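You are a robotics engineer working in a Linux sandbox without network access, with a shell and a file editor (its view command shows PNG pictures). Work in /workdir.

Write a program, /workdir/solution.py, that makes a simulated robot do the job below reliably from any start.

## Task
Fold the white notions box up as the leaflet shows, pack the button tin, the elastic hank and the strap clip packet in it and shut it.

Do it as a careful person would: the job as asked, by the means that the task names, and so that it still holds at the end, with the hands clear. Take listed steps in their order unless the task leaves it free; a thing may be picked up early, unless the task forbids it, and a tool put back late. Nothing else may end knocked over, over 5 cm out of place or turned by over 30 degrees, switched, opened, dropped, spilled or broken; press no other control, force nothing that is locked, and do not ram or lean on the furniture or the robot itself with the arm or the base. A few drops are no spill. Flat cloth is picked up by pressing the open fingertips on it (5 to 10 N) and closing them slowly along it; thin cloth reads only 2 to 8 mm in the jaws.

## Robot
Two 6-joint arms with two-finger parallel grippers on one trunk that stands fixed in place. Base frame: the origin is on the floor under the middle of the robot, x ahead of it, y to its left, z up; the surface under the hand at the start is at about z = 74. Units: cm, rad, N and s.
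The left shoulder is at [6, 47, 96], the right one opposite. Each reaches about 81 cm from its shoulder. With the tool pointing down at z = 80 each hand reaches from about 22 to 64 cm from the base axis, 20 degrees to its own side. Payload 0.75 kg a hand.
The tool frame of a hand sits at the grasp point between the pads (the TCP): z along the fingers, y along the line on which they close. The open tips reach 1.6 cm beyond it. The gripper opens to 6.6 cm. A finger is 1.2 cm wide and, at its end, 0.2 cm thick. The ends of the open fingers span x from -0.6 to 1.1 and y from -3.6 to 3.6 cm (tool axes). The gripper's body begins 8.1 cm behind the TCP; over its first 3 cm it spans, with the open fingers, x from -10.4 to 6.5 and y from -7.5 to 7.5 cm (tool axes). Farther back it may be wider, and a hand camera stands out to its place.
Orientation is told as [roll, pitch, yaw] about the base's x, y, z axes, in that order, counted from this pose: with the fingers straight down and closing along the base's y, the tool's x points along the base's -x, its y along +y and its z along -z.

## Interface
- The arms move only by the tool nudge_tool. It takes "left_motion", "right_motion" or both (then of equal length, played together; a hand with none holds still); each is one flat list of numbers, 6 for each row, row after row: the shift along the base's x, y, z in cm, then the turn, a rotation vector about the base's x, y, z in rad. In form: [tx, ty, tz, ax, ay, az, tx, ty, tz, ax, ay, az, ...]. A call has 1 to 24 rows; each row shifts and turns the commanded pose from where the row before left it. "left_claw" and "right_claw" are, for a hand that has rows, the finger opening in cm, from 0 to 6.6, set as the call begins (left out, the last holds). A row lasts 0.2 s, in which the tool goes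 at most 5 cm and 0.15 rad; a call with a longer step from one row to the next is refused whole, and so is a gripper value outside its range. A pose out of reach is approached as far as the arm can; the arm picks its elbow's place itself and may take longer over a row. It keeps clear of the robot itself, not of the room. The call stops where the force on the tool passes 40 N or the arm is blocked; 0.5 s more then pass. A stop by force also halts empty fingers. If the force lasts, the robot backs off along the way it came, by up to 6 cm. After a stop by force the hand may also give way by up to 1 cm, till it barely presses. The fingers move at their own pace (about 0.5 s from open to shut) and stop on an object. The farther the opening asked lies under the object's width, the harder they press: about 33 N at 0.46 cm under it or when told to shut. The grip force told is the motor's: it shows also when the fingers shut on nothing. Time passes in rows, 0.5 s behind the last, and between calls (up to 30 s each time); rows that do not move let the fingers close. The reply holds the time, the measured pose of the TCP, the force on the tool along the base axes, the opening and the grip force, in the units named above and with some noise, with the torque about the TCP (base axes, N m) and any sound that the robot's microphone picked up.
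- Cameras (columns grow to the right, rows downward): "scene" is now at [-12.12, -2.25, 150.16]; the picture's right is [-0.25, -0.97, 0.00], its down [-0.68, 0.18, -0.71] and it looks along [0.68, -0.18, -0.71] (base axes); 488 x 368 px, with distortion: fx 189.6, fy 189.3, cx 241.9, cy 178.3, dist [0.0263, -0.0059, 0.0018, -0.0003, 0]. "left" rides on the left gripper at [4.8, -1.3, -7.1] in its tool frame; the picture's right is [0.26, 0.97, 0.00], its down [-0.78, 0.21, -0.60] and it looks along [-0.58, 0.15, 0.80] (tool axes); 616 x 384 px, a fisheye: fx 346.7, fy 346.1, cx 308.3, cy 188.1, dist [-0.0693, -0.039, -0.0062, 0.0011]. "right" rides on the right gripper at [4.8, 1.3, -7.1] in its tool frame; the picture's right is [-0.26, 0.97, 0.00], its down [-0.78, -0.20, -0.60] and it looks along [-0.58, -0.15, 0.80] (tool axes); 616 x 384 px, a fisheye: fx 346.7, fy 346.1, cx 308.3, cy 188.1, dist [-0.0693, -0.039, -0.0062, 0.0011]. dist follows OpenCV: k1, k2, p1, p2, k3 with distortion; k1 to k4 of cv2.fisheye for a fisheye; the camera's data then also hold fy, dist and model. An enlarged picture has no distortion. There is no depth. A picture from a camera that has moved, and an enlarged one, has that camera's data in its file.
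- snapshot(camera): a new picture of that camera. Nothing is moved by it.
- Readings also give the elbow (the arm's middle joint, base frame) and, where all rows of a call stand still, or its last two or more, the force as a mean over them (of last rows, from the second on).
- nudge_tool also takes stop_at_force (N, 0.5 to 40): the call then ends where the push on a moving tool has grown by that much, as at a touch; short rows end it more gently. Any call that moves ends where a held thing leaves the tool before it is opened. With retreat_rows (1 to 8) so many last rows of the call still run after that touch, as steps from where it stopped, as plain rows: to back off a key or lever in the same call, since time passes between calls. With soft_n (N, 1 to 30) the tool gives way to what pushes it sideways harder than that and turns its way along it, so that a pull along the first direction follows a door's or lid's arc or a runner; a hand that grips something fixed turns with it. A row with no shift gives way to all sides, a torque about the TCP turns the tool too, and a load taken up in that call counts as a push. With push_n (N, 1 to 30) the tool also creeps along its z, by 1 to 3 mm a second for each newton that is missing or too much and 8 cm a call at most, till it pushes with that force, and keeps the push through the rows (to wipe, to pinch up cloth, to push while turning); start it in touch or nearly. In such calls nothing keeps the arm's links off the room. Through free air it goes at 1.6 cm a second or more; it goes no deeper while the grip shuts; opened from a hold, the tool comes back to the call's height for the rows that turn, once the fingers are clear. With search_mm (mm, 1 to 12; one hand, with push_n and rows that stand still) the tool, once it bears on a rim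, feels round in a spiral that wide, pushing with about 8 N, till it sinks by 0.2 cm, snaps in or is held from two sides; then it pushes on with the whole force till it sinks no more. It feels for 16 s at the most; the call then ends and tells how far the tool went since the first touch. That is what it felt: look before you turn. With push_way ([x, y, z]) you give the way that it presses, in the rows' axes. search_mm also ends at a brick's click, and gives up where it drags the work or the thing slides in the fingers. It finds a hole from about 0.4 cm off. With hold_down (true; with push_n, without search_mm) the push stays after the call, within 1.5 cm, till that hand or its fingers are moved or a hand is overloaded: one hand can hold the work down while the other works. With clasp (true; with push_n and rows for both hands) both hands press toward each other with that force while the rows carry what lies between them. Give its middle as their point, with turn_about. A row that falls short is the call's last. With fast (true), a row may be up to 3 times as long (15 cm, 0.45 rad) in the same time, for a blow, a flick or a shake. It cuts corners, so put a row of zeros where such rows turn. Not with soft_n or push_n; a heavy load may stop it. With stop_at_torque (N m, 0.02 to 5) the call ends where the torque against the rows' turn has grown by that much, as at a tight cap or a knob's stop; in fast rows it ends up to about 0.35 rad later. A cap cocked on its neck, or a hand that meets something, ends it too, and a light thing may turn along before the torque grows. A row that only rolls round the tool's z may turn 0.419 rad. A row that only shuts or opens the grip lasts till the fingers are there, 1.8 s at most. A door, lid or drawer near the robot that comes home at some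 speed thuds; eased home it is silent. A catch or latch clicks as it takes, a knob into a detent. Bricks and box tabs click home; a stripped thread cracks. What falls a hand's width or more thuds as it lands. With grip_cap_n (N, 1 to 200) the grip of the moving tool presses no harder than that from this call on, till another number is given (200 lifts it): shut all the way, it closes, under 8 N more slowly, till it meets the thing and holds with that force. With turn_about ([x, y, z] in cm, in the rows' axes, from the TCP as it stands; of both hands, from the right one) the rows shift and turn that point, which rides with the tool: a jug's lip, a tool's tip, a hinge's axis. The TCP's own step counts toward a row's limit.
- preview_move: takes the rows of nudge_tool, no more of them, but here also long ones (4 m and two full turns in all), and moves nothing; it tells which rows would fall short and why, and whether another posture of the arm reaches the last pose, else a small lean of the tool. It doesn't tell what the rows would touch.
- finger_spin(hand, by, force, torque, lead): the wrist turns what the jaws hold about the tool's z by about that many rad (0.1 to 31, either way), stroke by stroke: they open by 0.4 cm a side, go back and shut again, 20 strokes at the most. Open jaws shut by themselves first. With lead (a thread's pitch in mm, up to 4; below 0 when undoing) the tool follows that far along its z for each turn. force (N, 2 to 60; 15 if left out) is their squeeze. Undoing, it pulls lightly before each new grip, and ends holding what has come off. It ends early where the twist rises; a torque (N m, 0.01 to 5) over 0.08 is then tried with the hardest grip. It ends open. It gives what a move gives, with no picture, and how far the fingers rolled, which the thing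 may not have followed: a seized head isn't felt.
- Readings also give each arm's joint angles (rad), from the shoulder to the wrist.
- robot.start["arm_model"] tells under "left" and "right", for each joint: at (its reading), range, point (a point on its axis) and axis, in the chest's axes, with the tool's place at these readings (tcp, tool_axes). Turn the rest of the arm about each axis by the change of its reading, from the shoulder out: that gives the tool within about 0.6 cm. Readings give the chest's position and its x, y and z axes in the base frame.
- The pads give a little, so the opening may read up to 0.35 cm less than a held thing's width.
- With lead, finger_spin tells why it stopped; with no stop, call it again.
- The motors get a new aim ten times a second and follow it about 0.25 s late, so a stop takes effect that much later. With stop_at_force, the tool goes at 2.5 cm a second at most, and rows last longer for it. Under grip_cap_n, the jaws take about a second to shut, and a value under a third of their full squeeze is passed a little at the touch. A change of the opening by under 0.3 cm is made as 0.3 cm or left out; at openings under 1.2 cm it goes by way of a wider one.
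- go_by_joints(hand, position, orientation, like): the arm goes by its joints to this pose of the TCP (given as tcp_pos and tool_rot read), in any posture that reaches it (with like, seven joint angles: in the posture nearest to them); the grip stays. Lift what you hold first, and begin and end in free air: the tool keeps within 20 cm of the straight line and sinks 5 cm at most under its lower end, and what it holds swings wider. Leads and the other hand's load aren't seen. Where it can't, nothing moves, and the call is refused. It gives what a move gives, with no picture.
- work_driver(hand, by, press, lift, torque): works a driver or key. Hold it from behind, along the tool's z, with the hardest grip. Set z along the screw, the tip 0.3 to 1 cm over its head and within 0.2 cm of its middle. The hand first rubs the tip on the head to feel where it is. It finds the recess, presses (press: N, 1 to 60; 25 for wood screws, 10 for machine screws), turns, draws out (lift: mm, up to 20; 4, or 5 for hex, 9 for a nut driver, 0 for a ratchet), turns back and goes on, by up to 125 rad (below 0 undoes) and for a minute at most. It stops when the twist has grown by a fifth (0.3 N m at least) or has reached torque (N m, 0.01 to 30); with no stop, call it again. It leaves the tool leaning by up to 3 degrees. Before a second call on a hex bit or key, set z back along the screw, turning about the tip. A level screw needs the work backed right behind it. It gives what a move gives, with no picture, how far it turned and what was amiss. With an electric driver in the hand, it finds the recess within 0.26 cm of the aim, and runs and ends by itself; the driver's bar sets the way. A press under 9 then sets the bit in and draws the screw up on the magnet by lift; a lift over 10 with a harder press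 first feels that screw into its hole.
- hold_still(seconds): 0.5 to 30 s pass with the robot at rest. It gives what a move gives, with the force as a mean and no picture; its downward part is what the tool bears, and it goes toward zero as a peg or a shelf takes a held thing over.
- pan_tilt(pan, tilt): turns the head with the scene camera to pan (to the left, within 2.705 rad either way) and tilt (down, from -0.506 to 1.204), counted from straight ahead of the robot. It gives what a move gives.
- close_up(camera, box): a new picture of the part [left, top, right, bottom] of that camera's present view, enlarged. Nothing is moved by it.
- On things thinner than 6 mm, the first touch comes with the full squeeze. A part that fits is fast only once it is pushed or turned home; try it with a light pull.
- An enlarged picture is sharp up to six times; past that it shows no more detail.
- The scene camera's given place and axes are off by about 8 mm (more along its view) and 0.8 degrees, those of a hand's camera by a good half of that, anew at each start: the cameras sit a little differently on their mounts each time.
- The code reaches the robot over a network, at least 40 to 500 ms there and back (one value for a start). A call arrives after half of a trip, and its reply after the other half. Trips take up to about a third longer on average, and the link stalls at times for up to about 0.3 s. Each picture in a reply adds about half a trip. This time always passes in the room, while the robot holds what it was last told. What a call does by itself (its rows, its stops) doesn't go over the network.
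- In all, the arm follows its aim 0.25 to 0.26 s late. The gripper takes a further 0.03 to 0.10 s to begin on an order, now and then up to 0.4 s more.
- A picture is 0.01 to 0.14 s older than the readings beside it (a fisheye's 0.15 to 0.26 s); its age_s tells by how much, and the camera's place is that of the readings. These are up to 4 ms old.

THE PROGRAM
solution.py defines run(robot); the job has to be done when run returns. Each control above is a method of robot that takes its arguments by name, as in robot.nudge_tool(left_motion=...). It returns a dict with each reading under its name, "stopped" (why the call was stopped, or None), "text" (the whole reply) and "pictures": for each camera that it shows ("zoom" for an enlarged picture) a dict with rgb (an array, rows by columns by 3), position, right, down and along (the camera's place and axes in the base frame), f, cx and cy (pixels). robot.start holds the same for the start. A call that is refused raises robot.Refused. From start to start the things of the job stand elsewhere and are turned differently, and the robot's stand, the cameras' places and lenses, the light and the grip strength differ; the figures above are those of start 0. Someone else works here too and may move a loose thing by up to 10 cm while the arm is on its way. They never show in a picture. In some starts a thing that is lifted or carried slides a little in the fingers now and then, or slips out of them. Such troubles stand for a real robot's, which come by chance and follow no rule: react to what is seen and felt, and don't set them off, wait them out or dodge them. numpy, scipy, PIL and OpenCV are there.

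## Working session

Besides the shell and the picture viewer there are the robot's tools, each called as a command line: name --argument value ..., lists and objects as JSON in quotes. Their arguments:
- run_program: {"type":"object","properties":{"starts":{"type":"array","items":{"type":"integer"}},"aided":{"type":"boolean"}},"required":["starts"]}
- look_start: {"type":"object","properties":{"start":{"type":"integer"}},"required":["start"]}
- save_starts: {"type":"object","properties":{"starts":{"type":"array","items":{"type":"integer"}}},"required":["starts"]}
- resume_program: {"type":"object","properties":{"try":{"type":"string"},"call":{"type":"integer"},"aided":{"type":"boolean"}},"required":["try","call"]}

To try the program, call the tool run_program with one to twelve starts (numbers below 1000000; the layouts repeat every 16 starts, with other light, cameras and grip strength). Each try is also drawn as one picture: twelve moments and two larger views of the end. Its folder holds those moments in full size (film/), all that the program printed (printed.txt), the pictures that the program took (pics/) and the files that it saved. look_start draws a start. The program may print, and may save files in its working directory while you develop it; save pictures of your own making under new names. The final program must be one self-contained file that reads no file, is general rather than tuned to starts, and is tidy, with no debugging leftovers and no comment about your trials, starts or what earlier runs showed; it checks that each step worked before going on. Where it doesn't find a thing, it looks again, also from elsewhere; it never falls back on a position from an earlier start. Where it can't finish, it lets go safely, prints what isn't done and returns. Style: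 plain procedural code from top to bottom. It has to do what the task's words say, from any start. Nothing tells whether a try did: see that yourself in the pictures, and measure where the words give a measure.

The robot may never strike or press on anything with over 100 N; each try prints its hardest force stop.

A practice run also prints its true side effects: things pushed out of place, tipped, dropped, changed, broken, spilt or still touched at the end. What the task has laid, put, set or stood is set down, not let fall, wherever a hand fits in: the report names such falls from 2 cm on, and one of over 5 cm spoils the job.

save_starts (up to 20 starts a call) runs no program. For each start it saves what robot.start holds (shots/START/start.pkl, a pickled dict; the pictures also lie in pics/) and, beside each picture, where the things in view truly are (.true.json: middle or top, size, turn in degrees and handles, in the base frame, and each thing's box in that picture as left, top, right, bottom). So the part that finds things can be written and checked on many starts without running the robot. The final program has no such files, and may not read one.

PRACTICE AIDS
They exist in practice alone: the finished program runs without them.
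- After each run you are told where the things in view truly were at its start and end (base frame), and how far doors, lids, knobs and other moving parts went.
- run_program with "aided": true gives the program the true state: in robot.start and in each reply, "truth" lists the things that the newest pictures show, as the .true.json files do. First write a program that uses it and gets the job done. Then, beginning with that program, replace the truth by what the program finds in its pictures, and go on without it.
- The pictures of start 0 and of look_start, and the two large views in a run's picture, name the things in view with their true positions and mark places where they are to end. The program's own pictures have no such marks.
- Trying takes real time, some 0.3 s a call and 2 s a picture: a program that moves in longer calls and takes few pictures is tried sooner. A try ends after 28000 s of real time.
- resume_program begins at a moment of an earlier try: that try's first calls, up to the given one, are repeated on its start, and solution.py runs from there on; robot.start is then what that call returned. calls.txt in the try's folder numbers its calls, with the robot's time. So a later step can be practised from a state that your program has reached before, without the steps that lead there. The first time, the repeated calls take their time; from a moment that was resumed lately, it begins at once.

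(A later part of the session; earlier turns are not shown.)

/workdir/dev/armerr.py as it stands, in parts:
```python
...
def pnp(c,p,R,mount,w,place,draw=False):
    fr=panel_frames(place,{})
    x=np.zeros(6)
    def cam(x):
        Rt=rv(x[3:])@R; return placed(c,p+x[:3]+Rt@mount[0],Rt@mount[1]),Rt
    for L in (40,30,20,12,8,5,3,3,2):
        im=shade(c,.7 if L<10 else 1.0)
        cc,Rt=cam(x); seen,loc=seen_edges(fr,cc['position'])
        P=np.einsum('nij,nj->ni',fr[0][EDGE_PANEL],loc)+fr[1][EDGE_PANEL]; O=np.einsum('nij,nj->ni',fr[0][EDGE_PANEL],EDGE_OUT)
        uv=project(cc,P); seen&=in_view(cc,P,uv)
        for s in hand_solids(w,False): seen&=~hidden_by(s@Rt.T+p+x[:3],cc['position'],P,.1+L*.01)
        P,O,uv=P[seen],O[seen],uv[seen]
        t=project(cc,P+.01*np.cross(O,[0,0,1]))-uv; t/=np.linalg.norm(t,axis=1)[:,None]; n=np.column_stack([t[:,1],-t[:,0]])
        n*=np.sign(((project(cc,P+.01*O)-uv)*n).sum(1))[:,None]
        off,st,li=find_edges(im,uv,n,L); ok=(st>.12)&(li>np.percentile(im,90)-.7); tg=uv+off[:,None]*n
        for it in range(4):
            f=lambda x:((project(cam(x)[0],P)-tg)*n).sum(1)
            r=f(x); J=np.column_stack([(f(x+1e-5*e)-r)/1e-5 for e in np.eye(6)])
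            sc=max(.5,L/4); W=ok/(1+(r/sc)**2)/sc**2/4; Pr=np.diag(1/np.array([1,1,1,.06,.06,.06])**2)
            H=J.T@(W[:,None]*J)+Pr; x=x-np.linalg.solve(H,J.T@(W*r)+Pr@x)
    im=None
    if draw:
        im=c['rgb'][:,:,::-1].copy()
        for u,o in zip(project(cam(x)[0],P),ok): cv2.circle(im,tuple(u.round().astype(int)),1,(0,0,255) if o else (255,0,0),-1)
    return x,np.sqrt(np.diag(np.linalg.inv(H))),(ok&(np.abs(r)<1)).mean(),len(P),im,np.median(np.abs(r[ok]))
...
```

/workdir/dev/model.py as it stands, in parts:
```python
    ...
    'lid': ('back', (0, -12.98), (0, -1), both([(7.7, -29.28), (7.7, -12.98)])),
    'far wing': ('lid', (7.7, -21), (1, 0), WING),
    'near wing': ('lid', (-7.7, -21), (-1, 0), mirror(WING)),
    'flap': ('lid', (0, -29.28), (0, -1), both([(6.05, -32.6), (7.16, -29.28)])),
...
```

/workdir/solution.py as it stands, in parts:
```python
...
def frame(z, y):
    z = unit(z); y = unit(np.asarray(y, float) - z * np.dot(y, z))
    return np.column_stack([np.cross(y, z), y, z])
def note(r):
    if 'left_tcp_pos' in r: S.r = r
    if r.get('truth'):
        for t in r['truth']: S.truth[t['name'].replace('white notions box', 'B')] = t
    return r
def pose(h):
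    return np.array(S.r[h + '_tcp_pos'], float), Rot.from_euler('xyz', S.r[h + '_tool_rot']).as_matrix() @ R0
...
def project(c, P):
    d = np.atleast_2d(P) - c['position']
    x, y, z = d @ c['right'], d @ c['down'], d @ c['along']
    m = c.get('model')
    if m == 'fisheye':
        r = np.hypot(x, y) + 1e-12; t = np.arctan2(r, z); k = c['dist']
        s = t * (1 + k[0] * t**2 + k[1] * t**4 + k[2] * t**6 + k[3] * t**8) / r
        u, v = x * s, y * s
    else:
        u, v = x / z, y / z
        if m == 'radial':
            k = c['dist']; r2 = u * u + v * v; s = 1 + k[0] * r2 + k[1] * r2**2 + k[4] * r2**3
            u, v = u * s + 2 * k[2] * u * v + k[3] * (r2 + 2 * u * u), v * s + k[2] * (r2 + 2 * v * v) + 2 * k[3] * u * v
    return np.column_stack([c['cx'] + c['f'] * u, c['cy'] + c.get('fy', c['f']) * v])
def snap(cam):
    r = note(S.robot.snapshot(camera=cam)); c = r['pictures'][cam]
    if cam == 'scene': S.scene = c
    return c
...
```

View /workdir/tmp/m.png

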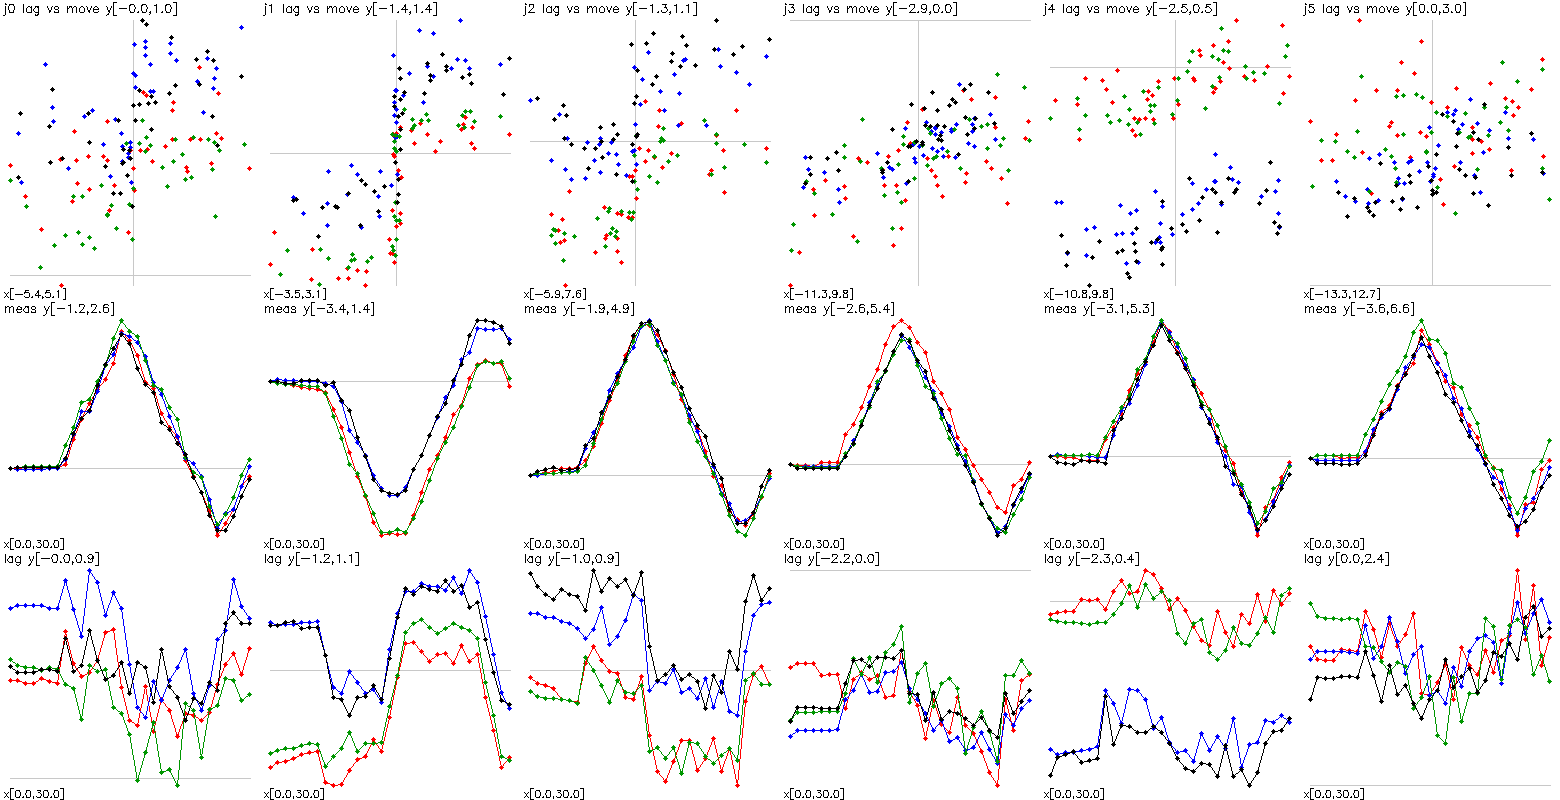

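```bash
mkdir -p /workdir/src; cd /workdir; cat > src/a_base.py <<'EOF'
"""Fold the notions box, pack it and shut it.

Lengths are in cm, fold angles in degrees. In the box's own frame x points away from the robot,
y towards the double front wall and z up; the lid lies on the side of negative y.
"""
from types import SimpleNamespace

import cv2
import numpy as np
from scipy.ndimage import map_coordinates
from scipy.spatial import ConvexHull
from scipy.spatial.transform import Rotation

HANDS = ('left', 'right')
UP = np.array([0.0, 0.0, 1.0])
S = SimpleNamespace()


class Trouble(Exception):
    """A step can't be finished."""


# ---------------------------------------------------------------- geometry

def unit(v):
    return np.asarray(v, float) / np.linalg.norm(v)


def turn(vector):
    return Rotation.from_rotvec(vector).as_matrix()


def turn_vector(matrix):
    return Rotation.from_matrix(matrix).as_rotvec()


def wrap(angle):
    return (angle + np.pi) % (2 * np.pi) - np.pi


def tool_axes(fingers, closing):
    """Tool axes for fingers that point one way and close, as nearly as they can, along another."""
    z = unit(fingers)
    y = unit(np.asarray(closing, float) - z * np.dot(closing, z))
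    return np.column_stack([np.cross(y, z), y, z])


def inside(points, outline):
    """Which of the points lie in the polygon."""
    a = np.asarray(outline, float)
    b = np.roll(a, -1, axis=0)
    x, y = points[:, :1], points[:, 1:2]
    crosses = (a[:, 1] > y) != (b[:, 1] > y)
    at = a[:, 0] + (y - a[:, 1]) * (b[:, 0] - a[:, 0]) / (b[:, 1] - a[:, 1] + 1e-12)
    return (crosses & (x < at)).sum(1) % 2 == 1


def mirror(points):
    return [(-x, y) for x, y in points[::-1]]


def both(half):
    return half + mirror(half)


def block(xs, ys, zs):
    return [(x, y, z) for x in xs for y in ys for z in zs]


EOF
cat > src/b_model.py <<'EOF'
# ---------------------------------------------------------------- the box

TABLE = 74.0
HALF = 0.15
SIDE = [(8.15, -8.35), (12.35, -8.35), (12.35, 8.35), (8.15, 8.35)]
FRONT_EAR = [(8.4, 8.32), (12.2, 8.32), (12.2, 11.78), (11.18, 13.8), (8.4, 13.8)]
BACK_EAR = [(8.4, -13.28), (11.2, -13.28), (12.18, -11.3), (12.18, -8.33), (8.4, -8.33)]
WING = [(7.7, -28.5), (11.15, -27.15), (11.15, -17.32), (10.52, -16.05), (9.83, -14.95), (9.07, -14.11),
        (8.35, -13.65), (7.7, -13.5)]
INNER_WALL = [(7.8, 13.63), (7.5, 17.6), (6.16, 17.6), (6.02, 17.9), (2.9, 17.9), (2.72, 17.6)]
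SLOT = [(2.65, 8.15), (6.25, 8.15), (6.25, 7.72), (2.65, 7.72)]

# Each panel of the flat blank: the panel it hangs on, a point of its crease, the way it runs from there, its outline.
PANELS = {
    'floor': (None, (0, 0), (0, 0), both([(8.15, -8.68), (8.15, 8.65)])),
    'far side': ('floor', (8.15, 0), (1, 0), SIDE),
    'near side': ('floor', (-8.15, 0), (-1, 0), mirror(SIDE)),
    'far front ear': ('far side', (10.3, 8.32), (0, 1), FRONT_EAR),
    'near front ear': ('near side', (-10.3, 8.32), (0, 1), mirror(FRONT_EAR)),
    'far back ear': ('far side', (10.3, -8.33), (0, -1), BACK_EAR),
    'near back ear': ('near side', (-10.3, -8.33), (0, -1), mirror(BACK_EAR)),
    'front wall': ('floor', (0, 8.65), (0, 1), both([(8.22, 8.65), (8.22, 12.95)])),
    'wall top': ('front wall', (0, 12.95), (0, 1), both([(7.8, 12.95), (7.8, 13.63)])),
    'inner wall': ('wall top', (0, 13.63), (0, 1), both(INNER_WALL)),
    'back wall': ('floor', (0, -8.68), (0, -1), both([(8.1, -12.98), (8.1, -8.68)])),
    'lid': ('back wall', (0, -12.98), (0, -1), both([(7.7, -29.28), (7.7, -12.98)])),
    'far wing': ('lid', (7.7, -21), (1, 0), WING),
    'near wing': ('lid', (-7.7, -21), (-1, 0), mirror(WING)),
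    'flap': ('lid', (0, -29.28), (0, -1), both([(6.05, -32.6), (7.16, -29.28)])),
}
NAMES = list(PANELS)
PIVOT = np.array([[*PANELS[n][1], 0.0] for n in NAMES])
HINGE = np.array([[PANELS[n][2][1], -PANELS[n][2][0], 0.0] for n in NAMES])


def ancestors(name):
    return [] if name is None else [name] + ancestors(PANELS[name][0])


CARRIES = np.array([[hinge in ancestors(panel) for hinge in NAMES] for panel in NAMES])


def cut_edges(step=0.35):
    """Points on the blank's cut edges: their panels, their places and the outward directions."""
    found = []
    loops = [(k, PANELS[n][3]) for k, n in enumerate(NAMES)] + [(0, SLOT), (0, mirror(SLOT))]
    for number, (k, outline) in enumerate(loops):
        for a, b in zip(np.array(outline), np.roll(outline, -1, axis=0)):
            length = np.linalg.norm(b - a)
            out = np.array([b[1] - a[1], a[0] - b[0]]) / length
            count = int(length / step + 0.3)
            for p in a + np.outer((np.arange(count) + 0.5) / max(count, 1), b - a):
                joined = any(inside((p + 0.08 * out)[None], PANELS[n][3])[0] for n in NAMES)
                if number >= len(NAMES) or not joined:
                    found.append([k, *p, 0, *out, 0])
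    found = np.array(found)
    return found[:, 0].astype(int), found[:, 1:4], found[:, 4:7]


EDGE_PANEL, EDGE_AT, EDGE_OUT = cut_edges()


def panel_frames(place, folds):
    """The rotations and offsets that carry the flat panels into the base frame (folds in rad)."""
    turns = turn(HINGE * folds[:, None])
    Rs, ts = [turn(UP * place[2])], [np.array([place[0], place[1], TABLE + HALF])]
    for k in range(1, len(NAMES)):
        parent = NAMES.index(PANELS[NAMES[k]][0])
        Rs.append(Rs[parent] @ turns[k])
        ts.append(ts[parent] + Rs[parent] @ (PIVOT[k] - turns[k] @ PIVOT[k]))
    return np.array(Rs), np.array(ts)


def carried(frames, panels, points):
    return np.einsum('nij,nj->ni', frames[0][panels], points) + frames[1][panels]


def seen_edges(frames, eye):
    """The edge points on the faces that are turned to the eye, and which of them no panel hides."""
    Rs, ts = frames
    face = np.sign(np.einsum('ki,ki->k', Rs[:, :, 2], eye - ts))
    local = EDGE_AT + np.outer(face[EDGE_PANEL] * HALF, UP)
    points = carried(frames, EDGE_PANEL, local)
    sight = eye - points
    seen = np.abs(np.einsum('ni,ni->n', Rs[EDGE_PANEL, :, 2], sight)) > 0.12 * np.linalg.norm(sight, axis=1)
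    for k, name in enumerate(NAMES):
        a, e = (points - ts[k]) @ Rs[k], (eye - ts[k]) @ Rs[k]
        for level in (-HALF, HALF):
            t = (level - a[:, 2]) / (e[2] - a[:, 2])
            hit = a + t[:, None] * (e - a)
            seen &= ~((t > 1e-4) & (t < 1) & (EDGE_PANEL != k) & inside(hit, PANELS[name][3]))
    return local, seen


# ---------------------------------------------------------------- what is believed

# One vector holds the box's place, its folds, both arms' joint offsets and the head camera's error.
PLACE = slice(0, 3)
FOLDS = slice(3, 18)
OFFSET = {'left': slice(18, 24), 'right': slice(24, 30)}
HEAD = slice(30, 36)


def reset_belief():
    S.x = np.zeros(36)
    joints = np.radians([2.5, 0.6, 0.8, 5, 3, 4])
    S.cov = np.diag(np.r_[10, 10, 1, np.full(15, 0.004), joints, joints, 0.8, 0.8, 0.8, 0.015, 0.015, 0.015] ** 2)


def fold(name):
    return np.degrees(S.x[FOLDS][NAMES.index(name)])


def fold_doubt(name):
    return np.degrees(np.sqrt(np.diag(S.cov)[FOLDS][NAMES.index(name)]))


def expect(name, angle, doubt):
    """Forget what was seen of a fold and take it to be at about this angle."""
    k = FOLDS.start + NAMES.index(name)
    S.x[k] = np.radians(angle)
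    S.cov[k, :] = S.cov[:, k] = 0
    S.cov[k, k] = np.radians(doubt) ** 2


def loosen(shift, folds=0.0):
    """Allow for the box having slid, and its folds having changed, by about this much."""
    S.cov[PLACE, PLACE] += np.diag([shift, shift, shift / 10]) ** 2
    S.cov[FOLDS, FOLDS] += np.diag((np.abs(S.x[FOLDS]) > 0.1) * np.radians(folds)) ** 2


def box_axes():
    return turn(UP * S.x[2])


def at_box(point):
    """A point of the box's frame, whose z counts from the table, in the base frame."""
    return box_axes() @ np.asarray(point, float) + [S.x[0], S.x[1], TABLE]


def in_box(point):
    return (np.asarray(point, float) - [S.x[0], S.x[1], TABLE]) @ box_axes()


EOF
cat > src/c_arm.py <<'EOF'
# ---------------------------------------------------------------- the arms

TIP = np.array([0.3, 0.0, 1.6])
FINGER = [(x, y, z) for z, xs, ys in ((1.6, (-0.2, 0.8), (0.0, 0.2)), (-3.7, (-2.05, 2.15), (0.45, 2.1)),
                                      (-5.4, (-2.75, 3.25), (0.6, 2.8)), (-8.0, (-2.15, 2.65), (0.6, 2.8)))
          for x in xs for y in ys]
HAND_BODY = [block((-2.3, 2.8), (-7.7, 7.7), (-11, -8)), block((-3, 3.5), (-3, 3), (-22, -8)),
             block((-10.5, 0), (-2.8, 2.8), (-15.5, -9.5)), block((2, 6.3), (-2.6, 2.6), (-9.5, -5.8))]
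STICTION = np.radians([0.12, 0.58, 0.4, 0.25, 0.3, 0.15])
OPEN = 6.6


def load_arm(hand):
    model = S.robot.start['arm_model'][hand]
    used = [k for k, axis in enumerate(model['axis']) if np.any(axis)]
    chest = np.array(S.robot.start['chest position'])
    return SimpleNamespace(
        used=used, at=np.array(model['at'])[used], range=np.array(model['range'])[used],
        axis=np.array([unit(model['axis'][k]) for k in used]), point=np.array(model['point'])[used] + chest,
        tcp=np.array(model['tcp']) + chest, axes=Rotation.from_matrix(np.array(model['tool_axes']).T).as_matrix(),
        aim=None, lead=np.zeros(6), slack=np.zeros(6), mount=None)


def chain(hand, q):
    """The TCP, the tool axes, and the joints' axes and points at these joint angles."""
    arm = S.arm[hand]
    R, t, axes, points = np.eye(3), np.zeros(3), [], []
    for axis, point, T in zip(arm.axis, arm.point, turn(arm.axis * (q - arm.at)[:, None])):
        axes.append(R @ axis)
        points.append(R @ point + t)
        t, R = t + R @ (point - T @ point), R @ T
    return R @ arm.tcp + t, R @ arm.axes, np.array(axes), np.array(points)


def solve_joints(hand, pose, q):
    """Joint angles near q for a pose of the TCP, and by how much they miss it."""
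    low, high = S.arm[hand].range.T
    for _ in range(50):
        p, R, axes, points = chain(hand, q)
        miss = np.r_[pose[0] - p, 20 * turn_vector(pose[1] @ R.T)]
        if np.abs(miss).max() < 2e-3:
            break
        J = np.vstack([np.cross(axes, p - points).T, 20 * axes.T])
        step = np.linalg.solve(J.T @ J + 0.1 * np.eye(6), J.T @ miss)
        q = np.clip(q + step / max(1.0, np.abs(step).max() / 0.3), low + 0.12, high - 0.12)
    return q, np.abs(miss).max()


def posture(hand, pose):
    """Joint angles for a pose anywhere in reach, with the wrist not flipped; None if there are none."""
    for roll in (0.0, 2.0, -2.0):
        q, miss = solve_joints(hand, pose, np.array([0.7, 0.5, 1.2, 0.0, 1.2, roll]))
        if miss < 0.02 and abs(q[3]) < 2.0:
            return q
    return None


def read_pose(hand):
    angles = Rotation.from_euler('xyz', S.reading[hand + '_tool_rot']).as_matrix()
    return np.array(S.reading[hand + '_tcp_pos'], float), angles @ np.diag([-1.0, 1.0, -1.0])


def read_joints(hand):
    """The motors' joint angles, worked out from the pose reading, which is the finer one."""
    return solve_joints(hand, read_pose(hand), np.array(S.reading[hand + '_joint angles'])[S.arm[hand].used])[0]


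def offset(hand):
    return S.x[OFFSET[hand]] + S.arm[hand].slack


def pose_now(hand):
    """Where the TCP truly is."""
    return chain(hand, read_joints(hand) + offset(hand))[:2]


def pose_aimed(hand):
    """Where the TCP would be if nothing were in its way."""
    return chain(hand, S.arm[hand].aim + offset(hand))[:2]


def tip_now(hand, point=TIP):
    p, R = pose_now(hand)
    return p + R @ point


def opening(hand):
    return S.reading[hand + '_grip_width']


def note(reply):
    if 'left_tcp_pos' in reply:
        S.reading = reply
    return reply


def in_free_air(hand):
    """Take the arm to have got where it was sent."""
    S.arm[hand].aim = read_joints(hand)


def drive(paths, claws=None, **options):
    """Play paths of true joint angles, one set to a row, leading each joint by its friction.

    Returns why the motion was stopped, or None.
    """
    count = max(len(path) for path in paths.values())
    for first in range(0, count, 24):
        call = dict(options)
        for hand, path in paths.items():
            arm, rows = S.arm[hand], []
            p, R = chain(hand, arm.aim + arm.lead)[:2]
            for k in range(first, min(first + 24, count)):
                aim = path[min(k, len(path) - 1)] - offset(hand)
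                arm.lead = np.clip(arm.lead + 5 * (aim - arm.aim), -STICTION, STICTION)
                arm.aim = aim
                p_next, R_next = chain(hand, aim + arm.lead)[:2]
                rows += [*(p_next - p), *turn_vector(R_next @ R.T)]
                p, R = p_next, R_next
            call[hand + '_motion'] = [float(v) for v in rows]
            if claws and hand in claws:
                call[hand + '_claw'] = float(claws[hand])
        stopped = note(S.robot.nudge_tool(**call))['stopped']
        if stopped:
            for hand in HANDS:
                in_free_air(hand)
                S.arm[hand].lead = np.zeros(6)
            return stopped
    return None


def line_path(hand, poses, pace):
    """Joint angles along straight lines through the poses, at this many cm to a row."""
    q = S.arm[hand].aim + offset(hand)
    p, R = chain(hand, q)[:2]
    path = []
    for p_next, R_next in poses:
        swing = turn_vector(R_next @ R.T)
        count = max(1, int(np.ceil(max(np.linalg.norm(p_next - p) / pace, np.linalg.norm(swing) / min(0.11, 0.1 * pace)))))
        for t in np.arange(1, count + 1) / count:
            q, miss = solve_joints(hand, (p + t * (p_next - p), turn(t * swing) @ R), q)
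            if miss > 0.5:
                raise Trouble(f'the {hand} hand does not reach {np.round(p_next, 1)}')
            path.append(q)
        p, R = p_next, R_next
    return path


def glide(hand, poses, pace=1.0, claw=None, **options):
    return drive({hand: line_path(hand, poses, pace)}, None if claw is None else {hand: claw}, **options)


def shift(hand, by, pace=1.0, **options):
    p, R = pose_aimed(hand)
    return glide(hand, [(p + by, R)], pace, **options)


def settle(hand, pose, within=0.12, tries=3):
    """Correct the hand, which touches nothing, until it stands at the pose."""
    for _ in range(tries):
        in_free_air(hand)
        p, R = pose_now(hand)
        if np.linalg.norm(pose[0] - p) < within and np.linalg.norm(turn_vector(pose[1] @ R.T)) < 0.03:
            return
        glide(hand, [pose], 1.5)
    in_free_air(hand)


def joint_path(hand, pose):
    """Joint angles from here to a pose, with all joints turning evenly."""
    goal = posture(hand, pose)
    if goal is None:
        raise Trouble(f'the {hand} hand does not reach {np.round(pose[0], 1)}')
    start = S.arm[hand].aim + offset(hand)
    fine = [chain(hand, start + t * (goal - start))[:2] for t in np.linspace(0, 1, 11)]
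    rate = max(max(np.linalg.norm(b[0] - a[0]) / 3.5, np.linalg.norm(turn_vector(b[1] @ a[1].T)) / 0.115)
               for a, b in zip(fine, fine[1:]))
    count = max(1, int(np.ceil(10 * rate)))
    return [start + (goal - start) * k / count for k in range(1, count + 1)]


def travel(poses, claws=None):
    """Swing one or both hands through free air."""
    for hand in poses:
        in_free_air(hand)
    stopped = drive({hand: joint_path(hand, pose) for hand, pose in poses.items()}, claws)
    for hand in poses:
        in_free_air(hand)
    return stopped


def box_pose(point, fingers, closing, on_hand=TIP):
    """The pose that puts a point of the hand at a point of the box, with directions in the box's frame."""
    R = box_axes() @ tool_axes(fingers, closing)
    return at_box(point) - R @ on_hand, R


EOF
cat > src/d_vision.py <<'EOF'
# ---------------------------------------------------------------- cameras

MOUNT_AT = np.array([4.82, 1.28, -7.09])
MOUNT_AXES = np.array([[-0.2560, 0.9667, 0.0], [-0.7758, -0.2054, -0.5966], [-0.5767, -0.1528, 0.8026]]).T


def project(cam, points):
    """Pixels of points of the base frame."""
    d = np.atleast_2d(points) - cam['position']
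    x, y, z = d @ cam['right'], d @ cam['down'], d @ cam['along']
    k = cam.get('dist')
    if cam.get('model') == 'fisheye':
        r = np.hypot(x, y) + 1e-12
        t = np.minimum(np.arctan2(r, z), 1.25)
        scale = t * (1 + k[0] * t ** 2 + k[1] * t ** 4 + k[2] * t ** 6 + k[3] * t ** 8) / r
        u, v = x * scale, y * scale
    else:
        u, v = x / z, y / z
        if cam.get('model') == 'radial':
            r2 = u * u + v * v
            scale = 1 + k[0] * r2 + k[1] * r2 ** 2 + k[4] * r2 ** 3
            u, v = (u * scale + 2 * k[2] * u * v + k[3] * (r2 + 2 * u * u),
                    v * scale + k[2] * (r2 + 2 * v * v) + 2 * k[3] * u * v)
    return np.column_stack([cam['cx'] + cam['f'] * u, cam['cy'] + cam.get('fy', cam['f']) * v])


def placed(picture, position, axes):
    return dict(picture, position=position, right=axes[:, 0], down=axes[:, 1], along=axes[:, 2])


def in_view(cam, points, border=4):
    rows, cols = cam['rgb'].shape[:2]
    u, v = project(cam, points).T
    d = points - cam['position']
    ahead = d @ cam['along'] > 0.52 * np.linalg.norm(d, axis=1)
    return ahead & (u > border) & (u < cols - 1 - border) & (v > border) & (v < rows - 1 - border)


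def hidden_by(solid, eye, points, margin):
    """Which of the sight lines to the points pass through the convex solid."""
    planes = ConvexHull(solid).equations
    start = planes[:, :3] @ eye + planes[:, 3] - margin
    rate = (points - eye) @ planes[:, :3].T
    t = -start / np.where(np.abs(rate) < 1e-9, 1e-9, rate)
    return np.where(rate < 0, t, 0).max(1).clip(0) < np.where(rate >= 0, t, 1).min(1).clip(None, 1)


def finger_solids(width):
    return [np.array([(x, side * (y + width / 2), z) for x, y, z in FINGER]) for side in (-1, 1)]


def robot_solids(hand):
    """Convex pieces of an arm and its hand, as they stand now."""
    p, R, _, points = chain(hand, read_joints(hand) + offset(hand))
    solids = [np.array(s) @ R.T + p for s in finger_solids(opening(hand)) + HAND_BODY]
    cube = np.array(block((-4, 4), (-4, 4), (-4, 4)))
    return solids + [np.vstack([points[a] + cube, points[b] + cube]) for a, b in ((1, 2), (2, 4))]


def shade(picture, blur=0.7):
    return np.log(cv2.GaussianBlur(picture['rgb'].astype(np.float32).mean(2), (0, 0), blur) + 8)


def find_edges(image, at, normal, reach):
    """Along each normal, the best step from light to dark: its offset, its height and its light side."""
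    offsets = np.arange(-reach - 2, reach + 2.1, 0.5)
    q = at[:, None] + offsets[None, :, None] * normal[:, None]
    line = map_coordinates(image, [q[..., 1], q[..., 0]], order=1, mode='nearest')
    drop, offsets = line[:, :-4] - line[:, 4:], offsets[2:-2]
    peak = (drop[:, 1:-1] >= drop[:, :-2]) & (drop[:, 1:-1] >= drop[:, 2:])
    k = (peak * np.minimum(drop[:, 1:-1], 0.35) * np.exp(-0.5 * (offsets[1:-1] / reach) ** 2)).argmax(1) + 1
    i = np.arange(len(k))
    a, b, c = drop[i, k - 1], drop[i, k], drop[i, k + 1]
    between = 0.5 * np.clip(0.5 * (a - c) / (a - 2 * b + c - 1e-9), -1, 1)
    return offsets[k] + between, b * peak[i, k - 1], line[i, k - 1]


def edge_normals(cam, points, along, out):
    """Pixels of edge points and the normals there that point to the outer side."""
    at = project(cam, points)
    tangent = project(cam, points + 0.01 * along) - at
    normal = np.column_stack([tangent[:, 1], -tangent[:, 0]]) / (np.linalg.norm(tangent, axis=1)[:, None] + 1e-12)
    return at, normal * np.sign(((project(cam, points + 0.01 * out) - at) * normal).sum(1))[:, None]


def finger_edges(width):
    """Points on the outline of the open fingertips in the tool frame, and the ways along and into them."""
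    points, along, inward = [], [], []
    for side in (-1, 1):
        for start, way, length, into in (((0.785, width / 2 + 0.2, 1.6), (0.229, 0.349, -1), 2.6, (-1, 0, 0)),
                                         ((-0.183, width / 2, 1.6), (-0.344, 0.09, -1), 2.6, (0, 1, 0)),
                                         ((-0.183, width / 2, 1.6), (1, 0, 0), 0.97, (0, 1, 0))):
            flip = np.array([1, side, 1])
            for t in np.arange(0.15, length - 0.1, 0.12):
                points.append(flip * (np.array(start) + t * np.array(way)))
                along.append(flip * way)
                inward.append(flip * into)
    return np.array(points), np.array(along), np.array(inward)


def find_mount(hand, picture):
    """Where the hand's camera sits, from the outline of the open fingers; None if that isn't clear."""
    flip = np.diag([1.0, 1.0 if hand == 'right' else -1.0, 1.0])
    axes = flip @ MOUNT_AXES @ np.diag([flip[1, 1], 1.0, 1.0])
    points, along, inward = finger_edges(opening(hand))
    image = shade(picture)
    prior = np.diag(1 / np.array([0.3, 0.3, 0.7, 0.005, 0.005, 0.007]) ** 2)

    def camera(e):
        return placed(picture, flip @ MOUNT_AT + axes @ e[:3], axes @ turn(e[3:]))

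    best = (0.6, None)
    for depth in (0.0, 1.0, -1.0):
        e = np.array([0, 0, depth, 0, 0, 0])
        for reach in (30, 18, 10, 5, 3, 2):
            at, normal = edge_normals(camera(e), points, along, inward)
            found, height, _ = find_edges(image, at, normal, reach)
            target, scale = at + found[:, None] * normal, max(0.5, reach / 4)
            for _ in range(3):
                miss, *nudged = [((project(camera(e + d), points) - target) * normal).sum(1)
                                 for d in [np.zeros(6), *(1e-5 * np.eye(6))]]
                J = (np.array(nudged) - miss).T / 1e-5
                weight = (height > 0.12) / (scale ** 2 + miss ** 2)
                e = e - np.linalg.solve(J.T @ (weight[:, None] * J) + prior, J.T @ (weight * miss) + prior @ e)
        share = np.mean((height > 0.12) & (np.abs(miss) < 1))
        if share > best[0]:
            best = (share, (camera(e)['position'], axes @ turn(e[3:])))
    return best[1]


def take(camera):
    """A picture, with what is needed to work out where it was taken from."""
    picture = dict(note(S.robot.snapshot(camera=camera))['pictures'][camera], source=camera)
    picture['solids'] = [s for hand in HANDS if hand != camera for s in robot_solids(hand)]
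    if camera == 'scene':
        S.overview = picture
    else:
        picture.update(joints=read_joints(camera), width=opening(camera))
    return picture


def take_close(centre, half_width):
    """An enlarged picture from the head camera, round a point of the base frame."""
    cam = camera_of(S.overview, S.x)[0]
    u, v = project(cam, centre)[0]
    w = half_width * cam['f'] / ((centre - cam['position']) @ cam['along'])
    rows, cols = cam['rgb'].shape[:2]
    u, v = np.clip(u, w, cols - w), np.clip(v, 0.75 * w, rows - 0.75 * w)
    box = [int(u - w), int(v - 0.75 * w), int(u + w), int(v + 0.75 * w)]
    picture = dict(note(S.robot.close_up(camera='scene', box=box))['pictures']['zoom'], source='scene')
    picture['solids'] = [s for hand in HANDS for s in robot_solids(hand)]
    return picture


def camera_of(picture, x, slack=0.0):
    """The camera of a picture as it truly stood, the own fingers before it, and the axes of its errors."""
    hand = picture['source']
    if hand == 'scene':
        position = picture['position'] + x[HEAD][:3]
        axes = turn(x[HEAD][3:]) @ np.column_stack([picture['right'], picture['down'], picture['along']])
        return placed(picture, position, axes), [], (np.eye(3), np.tile(position, (3, 1)))
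    p, R, axes, points = chain(hand, picture['joints'] + x[OFFSET[hand]] + slack)
    at, mount = S.arm[hand].mount
    return placed(picture, p + R @ at, R @ mount), [s @ R.T + p for s in finger_solids(picture['width'])], (axes, points)


# ---------------------------------------------------------------- seeing the box

SLACK = np.radians([0.12, 0.15, 0.25, 0.25, 0.3, 0.3])


def box_edges(picture, x, slack, margin):
    """The visible edge points: their numbers, places on their panels, pixels and outward normals."""
    cam, fingers, _ = camera_of(picture, x, slack)
    frames = panel_frames(x[PLACE], x[FOLDS])
    local, seen = seen_edges(frames, cam['position'])
    points = carried(frames, EDGE_PANEL, local)
    seen &= in_view(cam, points)
    for solid in fingers:
        seen &= ~hidden_by(solid, cam['position'], points, margin)
    for solid in picture['solids']:
        seen &= ~hidden_by(solid, cam['position'], points, margin + 0.2)
    which = np.flatnonzero(seen)
    Rs = frames[0][EDGE_PANEL[which]]
    out = np.einsum('nij,nj->ni', Rs, EDGE_OUT[which])
    return (which, local[which], *edge_normals(cam, points[which], np.cross(out, Rs[:, :, 2]), out))


def edge_rates(picture, x, slack, which, local, normal):
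    """Pixels of edge points, how they move along their normals with each unknown, and pixels per cm."""
    cam, _, (axes, pivots) = camera_of(picture, x, slack)
    frames = panel_frames(x[PLACE], x[FOLDS])
    panels = EDGE_PANEL[which]
    points = carried(frames, panels, local)
    at = project(cam, points)
    slope = np.column_stack([((project(cam, points + 1e-3 * e) - at) * normal).sum(1) * 1e3 for e in np.eye(3)])

    def about(axes, pivots):
        return np.einsum('nki,ni->nk', np.cross(axes[None], points[:, None] - pivots[None]), slope)

    J = np.zeros((len(points), len(x) + 6))
    J[:, :2] = slope[:, :2]
    J[:, 2:3] = about(UP[None], frames[1][:1])
    hinges = np.einsum('kij,kj->ki', frames[0], HINGE)
    J[:, FOLDS] = about(hinges, carried(frames, np.arange(len(NAMES)), PIVOT)) * CARRIES[panels]
    if picture['source'] == 'scene':
        J[:, HEAD] = -np.hstack([slope, about(axes, pivots)])
    else:
        J[:, OFFSET[picture['source']]] = J[:, -6:] = -about(axes, pivots)
    return at, J, np.linalg.norm(slope, axis=1)


def fit_box(picture, start, reach):
    """Fit the belief to a picture from a first guess, searching this many pixels for each edge."""
    size = len(S.x)
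    mean = np.r_[S.x, np.zeros(6)]
    prior = np.zeros((size + 6, size + 6))
    prior[:size, :size] = np.linalg.inv(S.cov)
    prior[size:, size:] = np.diag(SLACK ** -2)
    z = np.r_[start, np.zeros(6)]
    image = shade(picture)
    lit = np.percentile(image, 97) - 1.2
    fit = SimpleNamespace(share=0.0, count=0, picture=picture)
    for reach in [r for r in (40, 30, 20, 12, 8, 5, 3, 2, 2) if r <= reach]:
        which, local, at, normal = box_edges(picture, z[:size], z[size:], 0.1 + 0.01 * reach)
        if len(which) < 25:
            return fit
        found, height, light = find_edges(image, at, normal, reach)
        target, clear = at + found[:, None] * normal, (height > 0.12) & (light > lit)
        for _ in range(3):
            at, J, zoom = edge_rates(picture, z[:size], z[size:], which, local, normal)
            miss = ((at - target) * normal).sum(1)
            spread = np.hypot(max(0.4, reach / 4), 0.025 * zoom)
            weight = clear / (spread ** 2 + miss ** 2) / 6
            information = J.T @ (weight[:, None] * J) + prior
            z = z - np.linalg.solve(information, J.T @ (weight * miss) + prior @ (z - mean))
    fit.x, fit.slack, fit.cov = z[:size], z[size:], np.linalg.inv(information)[:size, :size]
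    fit.which, fit.at, fit.good = which, at, clear & (np.abs(miss) < 2 * spread)
    fit.share, fit.count = fit.good.mean(), fit.good.sum()
    fit.surprise = np.sqrt((z - mean) @ prior @ (z - mean))
    return fit


def accept(fit):
    S.x, S.cov = fit.x, fit.cov
    if fit.picture['source'] != 'scene':
        S.arm[fit.picture['source']].slack = fit.slack


EOF
cat > dev/dbg.py <<'EOF'
import pickle, time
np.set_printoptions(precision=2, suppress=True, linewidth=200)
TN={'far side':'left side','near side':'right side','far front ear':'left front ear','near front ear':'right front ear','far back ear':'left back ear','near back ear':'right back ear','far wing':'left lid wing','near wing':'right lid wing','flap':'lid flap'}
D=SimpleNamespace(truth={},fresh=set(),n=0,calls=0)
_note=note
def note(r):
    D.calls+=1
    if r.get('truth') and r.get('pictures'):
        D.fresh=set()
        for t in r['truth']:
            n=t['name'].replace('white notions box','B'); D.truth[n]=t; D.fresh.add(n)
    if r.get('stopped'): print('   STOP',r['stopped'][:150])
    for l in r.get('text','').split('\n'):
        if l and not l.startswith(('left_','right_','time_s','chest','head','left joints','right joints')) and 'times; it has' not in l and not r.get('stopped'): print('   TEXT',l[:200])
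    return _note(r)
def tfold(n):
    t=D.truth.get('B '+TN.get(n,n)); return t['now'] if t else 0.0
def tplace():
    t=D.truth['B']; return np.array([t['centre'][0],t['centre'][1],wrap(np.radians(t['yaw']-180))])
def angles(tag=''):
    if 'B' not in D.truth: return
    t=D.truth['B']
    print(f'[{D.calls-1}]',tag,' '.join(f"{n.replace(' ','_')}={tfold(n):.0f}{'' if 'B '+TN.get(n,n) in D.fresh else '?'}" for n in NAMES[1:] if abs(tfold(n))>.9),'| box',t['centre'],t['yaw'],t['tilt'])
def use_truth(doubt=1.0):
    for n in NAMES[1:]:
        if abs(tfold(n))>1 or abs(fold(n))>1: expect(n,tfold(n),doubt if 'B '+TN.get(n,n) in D.fresh else 6)
def show(h,tag='',pt=TIP):
    p,R=pose_now(h); a=pose_aimed(h)
    print(f"[{D.calls-1}] {tag} {h} tip",in_box(p+R@pt),'off',(p+R@pt-a[0]-a[1]@pt)@box_axes(),'F',np.array(S.reading[h+'_force']).round(0),'w',opening(h))
def overlay(fit,name=None):
    im=fit.picture['rgb'][:,:,::-1].copy()
    if fit.count:
        for u,g in zip(fit.at,fit.good): cv2.circle(im,tuple(u.round().astype(int)),1,(0,0,255) if g else (255,128,0),-1)
    D.n+=1; cv2.imwrite(f'ov_{D.calls-1:03d}_{name or fit.picture["source"]}.jpg',im)
def report(fit,tag=''):
    overlay(fit)
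    if fit.count: print(f'[{D.calls-1}] fit',tag,fit.picture['source'],f'share {fit.share:.2f} n {fit.count} sur {fit.surprise:.1f} place',fit.x[:2],f'{np.degrees(fit.x[2]):.1f}',' '.join(f"{n.replace(' ','_')}={np.degrees(fit.x[FOLDS][k]):.0f}" for k,n in enumerate(NAMES) if abs(fit.x[FOLDS][k])>.03))
    else: print('fit failed',tag)
def peek(pt=(0,0,2),half=14,tag=''):
    p=take_close(at_box(pt),half); angles(tag); return p
def dlook(h,reach=12,tag=''):
    p=take(h); use_truth(); f=fit_box(p,S.x,reach); report(f,tag)
    if f.share>.5: accept(f)
    return f
def setup(robot):
    S.robot=robot; note(robot.start); reset_belief(); S.arm={h:load_arm(h) for h in HANDS}
    for h in HANDS: in_free_air(h)
def save_state(name='state'):
    pickle.dump((S.x,S.cov,S.arm,{k:v for k,v in S.__dict__.items() if k not in('robot','reading','x','cov','arm')},D.truth,D.calls),open(f'{name}.pkl','wb'))
def load_state(robot,path):
    S.robot=robot; S.x,S.cov,S.arm,rest,D.truth,D.calls=pickle.load(open(path,'rb')); S.__dict__.update(rest); D.calls-=1; note(robot.start)
def dcalib(robot):
    setup(robot)
    travel({h:(np.array([28,36*s,100.]),tool_axes([0,0,-1],[0,1,0])) for h,s in (('left',1),('right',-1))})
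    note(robot.pan_tilt(pan=0.0,tilt=0.9)); take('scene')
    S.x[PLACE]=tplace()
    f=fit_box(take_close(at_box([0,-7,0]),32),S.x,30); report(f); accept(f)
    for h,s in (('left',1),('right',-1)):
        for k,(pt,fi,cl) in enumerate((([-3,4*s-3,10],[.2,-.35*s,-1],[s,.6,0]),([-6,6*s-4,8],[.05,-.1*s,-1],[0,1,0]),([0,4*s-4,8],[.3,-.5*s,-1],[s,-.4,0]))):
            travel({h:box_pose(pt,fi,cl)})
            p=take(h)
            if k==0: S.arm[h].mount=find_mount(h,p); print(S.arm[h].mount[0])
            f=fit_box(p,S.x,40); report(f); accept(f)
        travel({h:box_pose([-6,22*s,18],[0,0,-1],[s,.6,0])})
        print(h,np.degrees(S.x[OFFSET[h]]))
EOF
cat > build.sh <<'EOF'
#!/bin/bash
cd /workdir; cat src/*.py dev/dbg.py $1 > solution.py; python3 -m py_compile solution.py
EOF
chmod +x build.sh
cat > dev/e5.py <<'EOF'
def run(robot):
    dcalib(robot)
    save_state()
EOF
./build.sh dev/e5.py
```

```text
(no output)
```

run_program --starts '[10]' --aided true

```text
start 10: the program ran to its end; ended at 31 s after 18 calls; force stops 0; side effects: none; picture: runs/010_start10/film.png
truly, at the start (base frame, cm): white notions box middle [40.4, 8.5, 74.1], turned 180.0 degrees; button tin middle [33.7, 36.0, 75.0], turned -88.0 degrees; white notions box inside top [40.4, 8.3, 74.3], turned 180.0 degrees; elastic hank middle [44.0, 38.2, 74.9], turned -96.0 degrees; strap clip packet middle [42.7, -33.1, 75.0], turned -77.0 degrees; white notions box inner wall middle [40.4, 24.2, 74.1], turned to 0.0 degrees (shut 90.0, open 0.0); white notions box wall top middle [40.4, 21.8, 74.1], turned to -0.0 degrees (shut 90.0, open 0.0); white notions box front wall middle [40.4, 19.3, 74.1], turned to -0.0 degrees (shut 90.0, open 0.0); white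 notions box right front ear middle [30.1, 19.5, 74.1], turned to -0.0 degrees (shut 90.0, open 0.0); white notions box left front ear middle [50.7, 19.5, 74.1], turned to -0.0 degrees (shut 90.0, open 0.0); white notions box right back ear middle [30.1, -2.3, 74.1], turned to 0.0 degrees (shut 90.0, open 0.0); white notions box right side middle [30.1, 8.5, 74.1], turned to 0.0 degrees (shut 90.0, open 0.0); white notions box right lid wing middle [31.0, -12.9, 74.1], turned to 0.0 degrees (shut 90.0, open 0.0); white notions box back wall middle [40.4, -2.4, 74.1], turned to -0.0 degrees (shut 90.0, open 0.0); white notions box lid middle [40.4, -12.7, 74.1], turned to 0.0 degrees (shut 90.0, open 0.0); white notions box left side middle [50.7, 8.4, 74.1], turned to 0.0 degrees (shut 90.0, open 0.0)
truly, at the end (base frame, cm): white notions box middle [40.4, 8.5, 74.1], turned 180.0 degrees; button tin middle [33.7, 36.0, 75.0], turned -88.0 degrees; white notions box inside top [40.4, 8.3, 74.3], turned 180.0 degrees; elastic hank middle [44.0, 38.2, 74.9], turned -96.0 degrees; strap clip packet middle [42.7, -33.1, 75.0], turned -77.0 degrees; white notions box right lid wing middle [31.0, -12.9, 74.1], turned to 0.0 degrees (shut 90.0, open 0.0); white notions box lid middle [40.4, -12.7, 74.1], turned to 0.0 degrees (shut 90.0, open 0.0); white notions box inner wall middle [40.4, 24.2, 74.1], turned to 0.0 degrees (shut 90.0, open 0.0); white notions box wall top middle [40.4, 21.8, 74.1], turned to -0.0 degrees (shut 90.0, open 0.0); white notions box lid flap middle [40.4, -22.5, 74.1], turned to 0.0 degrees (shut 90.0, open 0.0); white notions box right front ear middle [30.1, 19.5, 74.1], turned to -0.0 degrees (shut 90.0, open 0.0); white notions box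 right back ear middle [30.1, -2.3, 74.1], turned to 0.0 degrees (shut 90.0, open 0.0); white notions box front wall middle [40.4, 19.3, 74.1], turned to -0.0 degrees (shut 90.0, open 0.0); white notions box back wall middle [40.4, -2.4, 74.1], turned to -0.0 degrees (shut 90.0, open 0.0); white notions box left lid wing middle [49.7, -13.0, 74.1], turned to 0.0 degrees (shut 90.0, open 0.0); white notions box left back ear middle [50.7, -2.3, 74.1], turned to 0.0 degrees (shut 90.0, open 0.0)
truly, parts that move: white notions box inner wall turns from 90 (shut) to 0 (open) degrees: 0 at the start, 0 to 0 on the way, 0 at the end; white notions box wall top turns from 90 (shut) to 0 (open) degrees: -0 at the start, -0 to -0 on the way, -0 at the end; white notions box front wall turns from 90 (shut) to 0 (open) degrees: -0 at the start, -0 to -0 on the way, -0 at the end; white notions box right front ear turns from 90 (shut) to 0 (open) degrees: -0 at the start, -0 to -0 on the way, -0 at the end; white notions box left front ear turns from 90 (shut) to 0 (open) degrees: -0 at the start, -0 to -0 on the way, -0 at the end; white notions box right back ear turns from 90 (shut) to 0 (open) degrees: 0 at the start, 0 to 0 on the way, 0 at the end; white notions box right side turns from 90 (shut) to 0 (open) degrees: 0 at the start, 0 to 0 on the way, 0 at the end; white notions box right lid wing turns from 90 (shut) to 0 (open) degrees: 0 at the start, 0 to 0 on the way, 0 at the end
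   TEXT taken
[4] fit  scene share 1.00 n 591 sur 2.2 place [38.34  8.08] -0.1 
   TEXT taken
[ 5.16 -1.11 -7.25]
[6] fit  left share 1.00 n 289 sur 3.2 place [39.68  7.81] -0.7 
   TEXT taken
[8] fit  left share 1.00 n 232 sur 3.3 place [40.14  8.22] -1.1 
   TEXT taken
[10] fit  left share 0.99 n 232 sur 2.4 place [39.99  7.84] -1.1 
left [ 3.84  0.51 -0.2  -7.24 -2.63  1.15]
   TEXT taken
[ 4.6   1.48 -7.48]
[13] fit  right share 1.00 n 241 sur 2.1 place [40.73  8.55] -0.1 
   TEXT taken
[15] fit  right share 0.99 n 237 sur 2.5 place [40.66  8.42] -0.1 
   TEXT taken
[17] fit  right share 1.00 n 266 sur 1.3 place [40.63  8.42] -0.2 
right [-0.69 -0.27  0.31  1.62 -0.61  3.69]
```

```bash
cd /workdir; sed -i "s/and 'times; it has' not in l/and l!='taken' and 'times; it has' not in l/" dev/dbg.py; cat > dev/e6.py <<'EOF'
def run(robot):
    load_state(robot,'/workdir/runs/010_start10/state.pkl')
    hold=lambda z: box_pose([3,4,z],[.15,-.45,-1],[1,0,0])
    F=np.array([.3,3.3,1.6])
    edge=lambda x,z: box_pose([x,-3,z],[.3,.1,-1],[-1,0,0],F)
    travel({'left':hold(4),'right':edge(-12.9,4)},{'left':0,'right':6.6})
    glide('left',[hold(1.2)]); settle('left',hold(1.2)); show('left')
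    for z in (.6,.3,0,-.3):
        glide('left',[hold(z)]); show('left',z)
    glide('right',[edge(-12.9,.8)]); settle('right',edge(-12.9,.8)); loosen(.2); dlook('right'); settle('right',edge(-12.9,.8));show('right','',F)
    for x,z in ((-12.9,.3),(-12.9,0),(-12.9,-.15),(-12.5,-.1),(-12.2,0),(-11.95,0),(-11.95,.4),(-11.9,.8),(-11.8,1.2)):
        glide('right',[edge(x,z)]); show('right',(x,z),F)
        if z>0.35: peek((-10,-3,1),12)
    def on(th,r=3.0):
        t=np.radians(th); return edge(-8.15-r*np.cos(t)-.15*np.sin(t),.15+r*np.sin(t)-.15*np.cos(t))
    last=20
    for th in (60,90,110,130,150):
        glide('right',[on(a) for a in range(last+10,th+1,10)],.6); show('right',th,F); peek((-10,-3,1),12,'pushed')
        last=max(th-70,20)
        glide('right',[on(a) for a in range(th-10,last-1,-10)],.6); peek((-10,-3,1),12,'free')
    note(robot.hold_still(seconds=20)); peek((-10,-3,1),12,'later'); dlook('right')
EOF
./build.sh dev/e6.py
```

```text
(no output)
```

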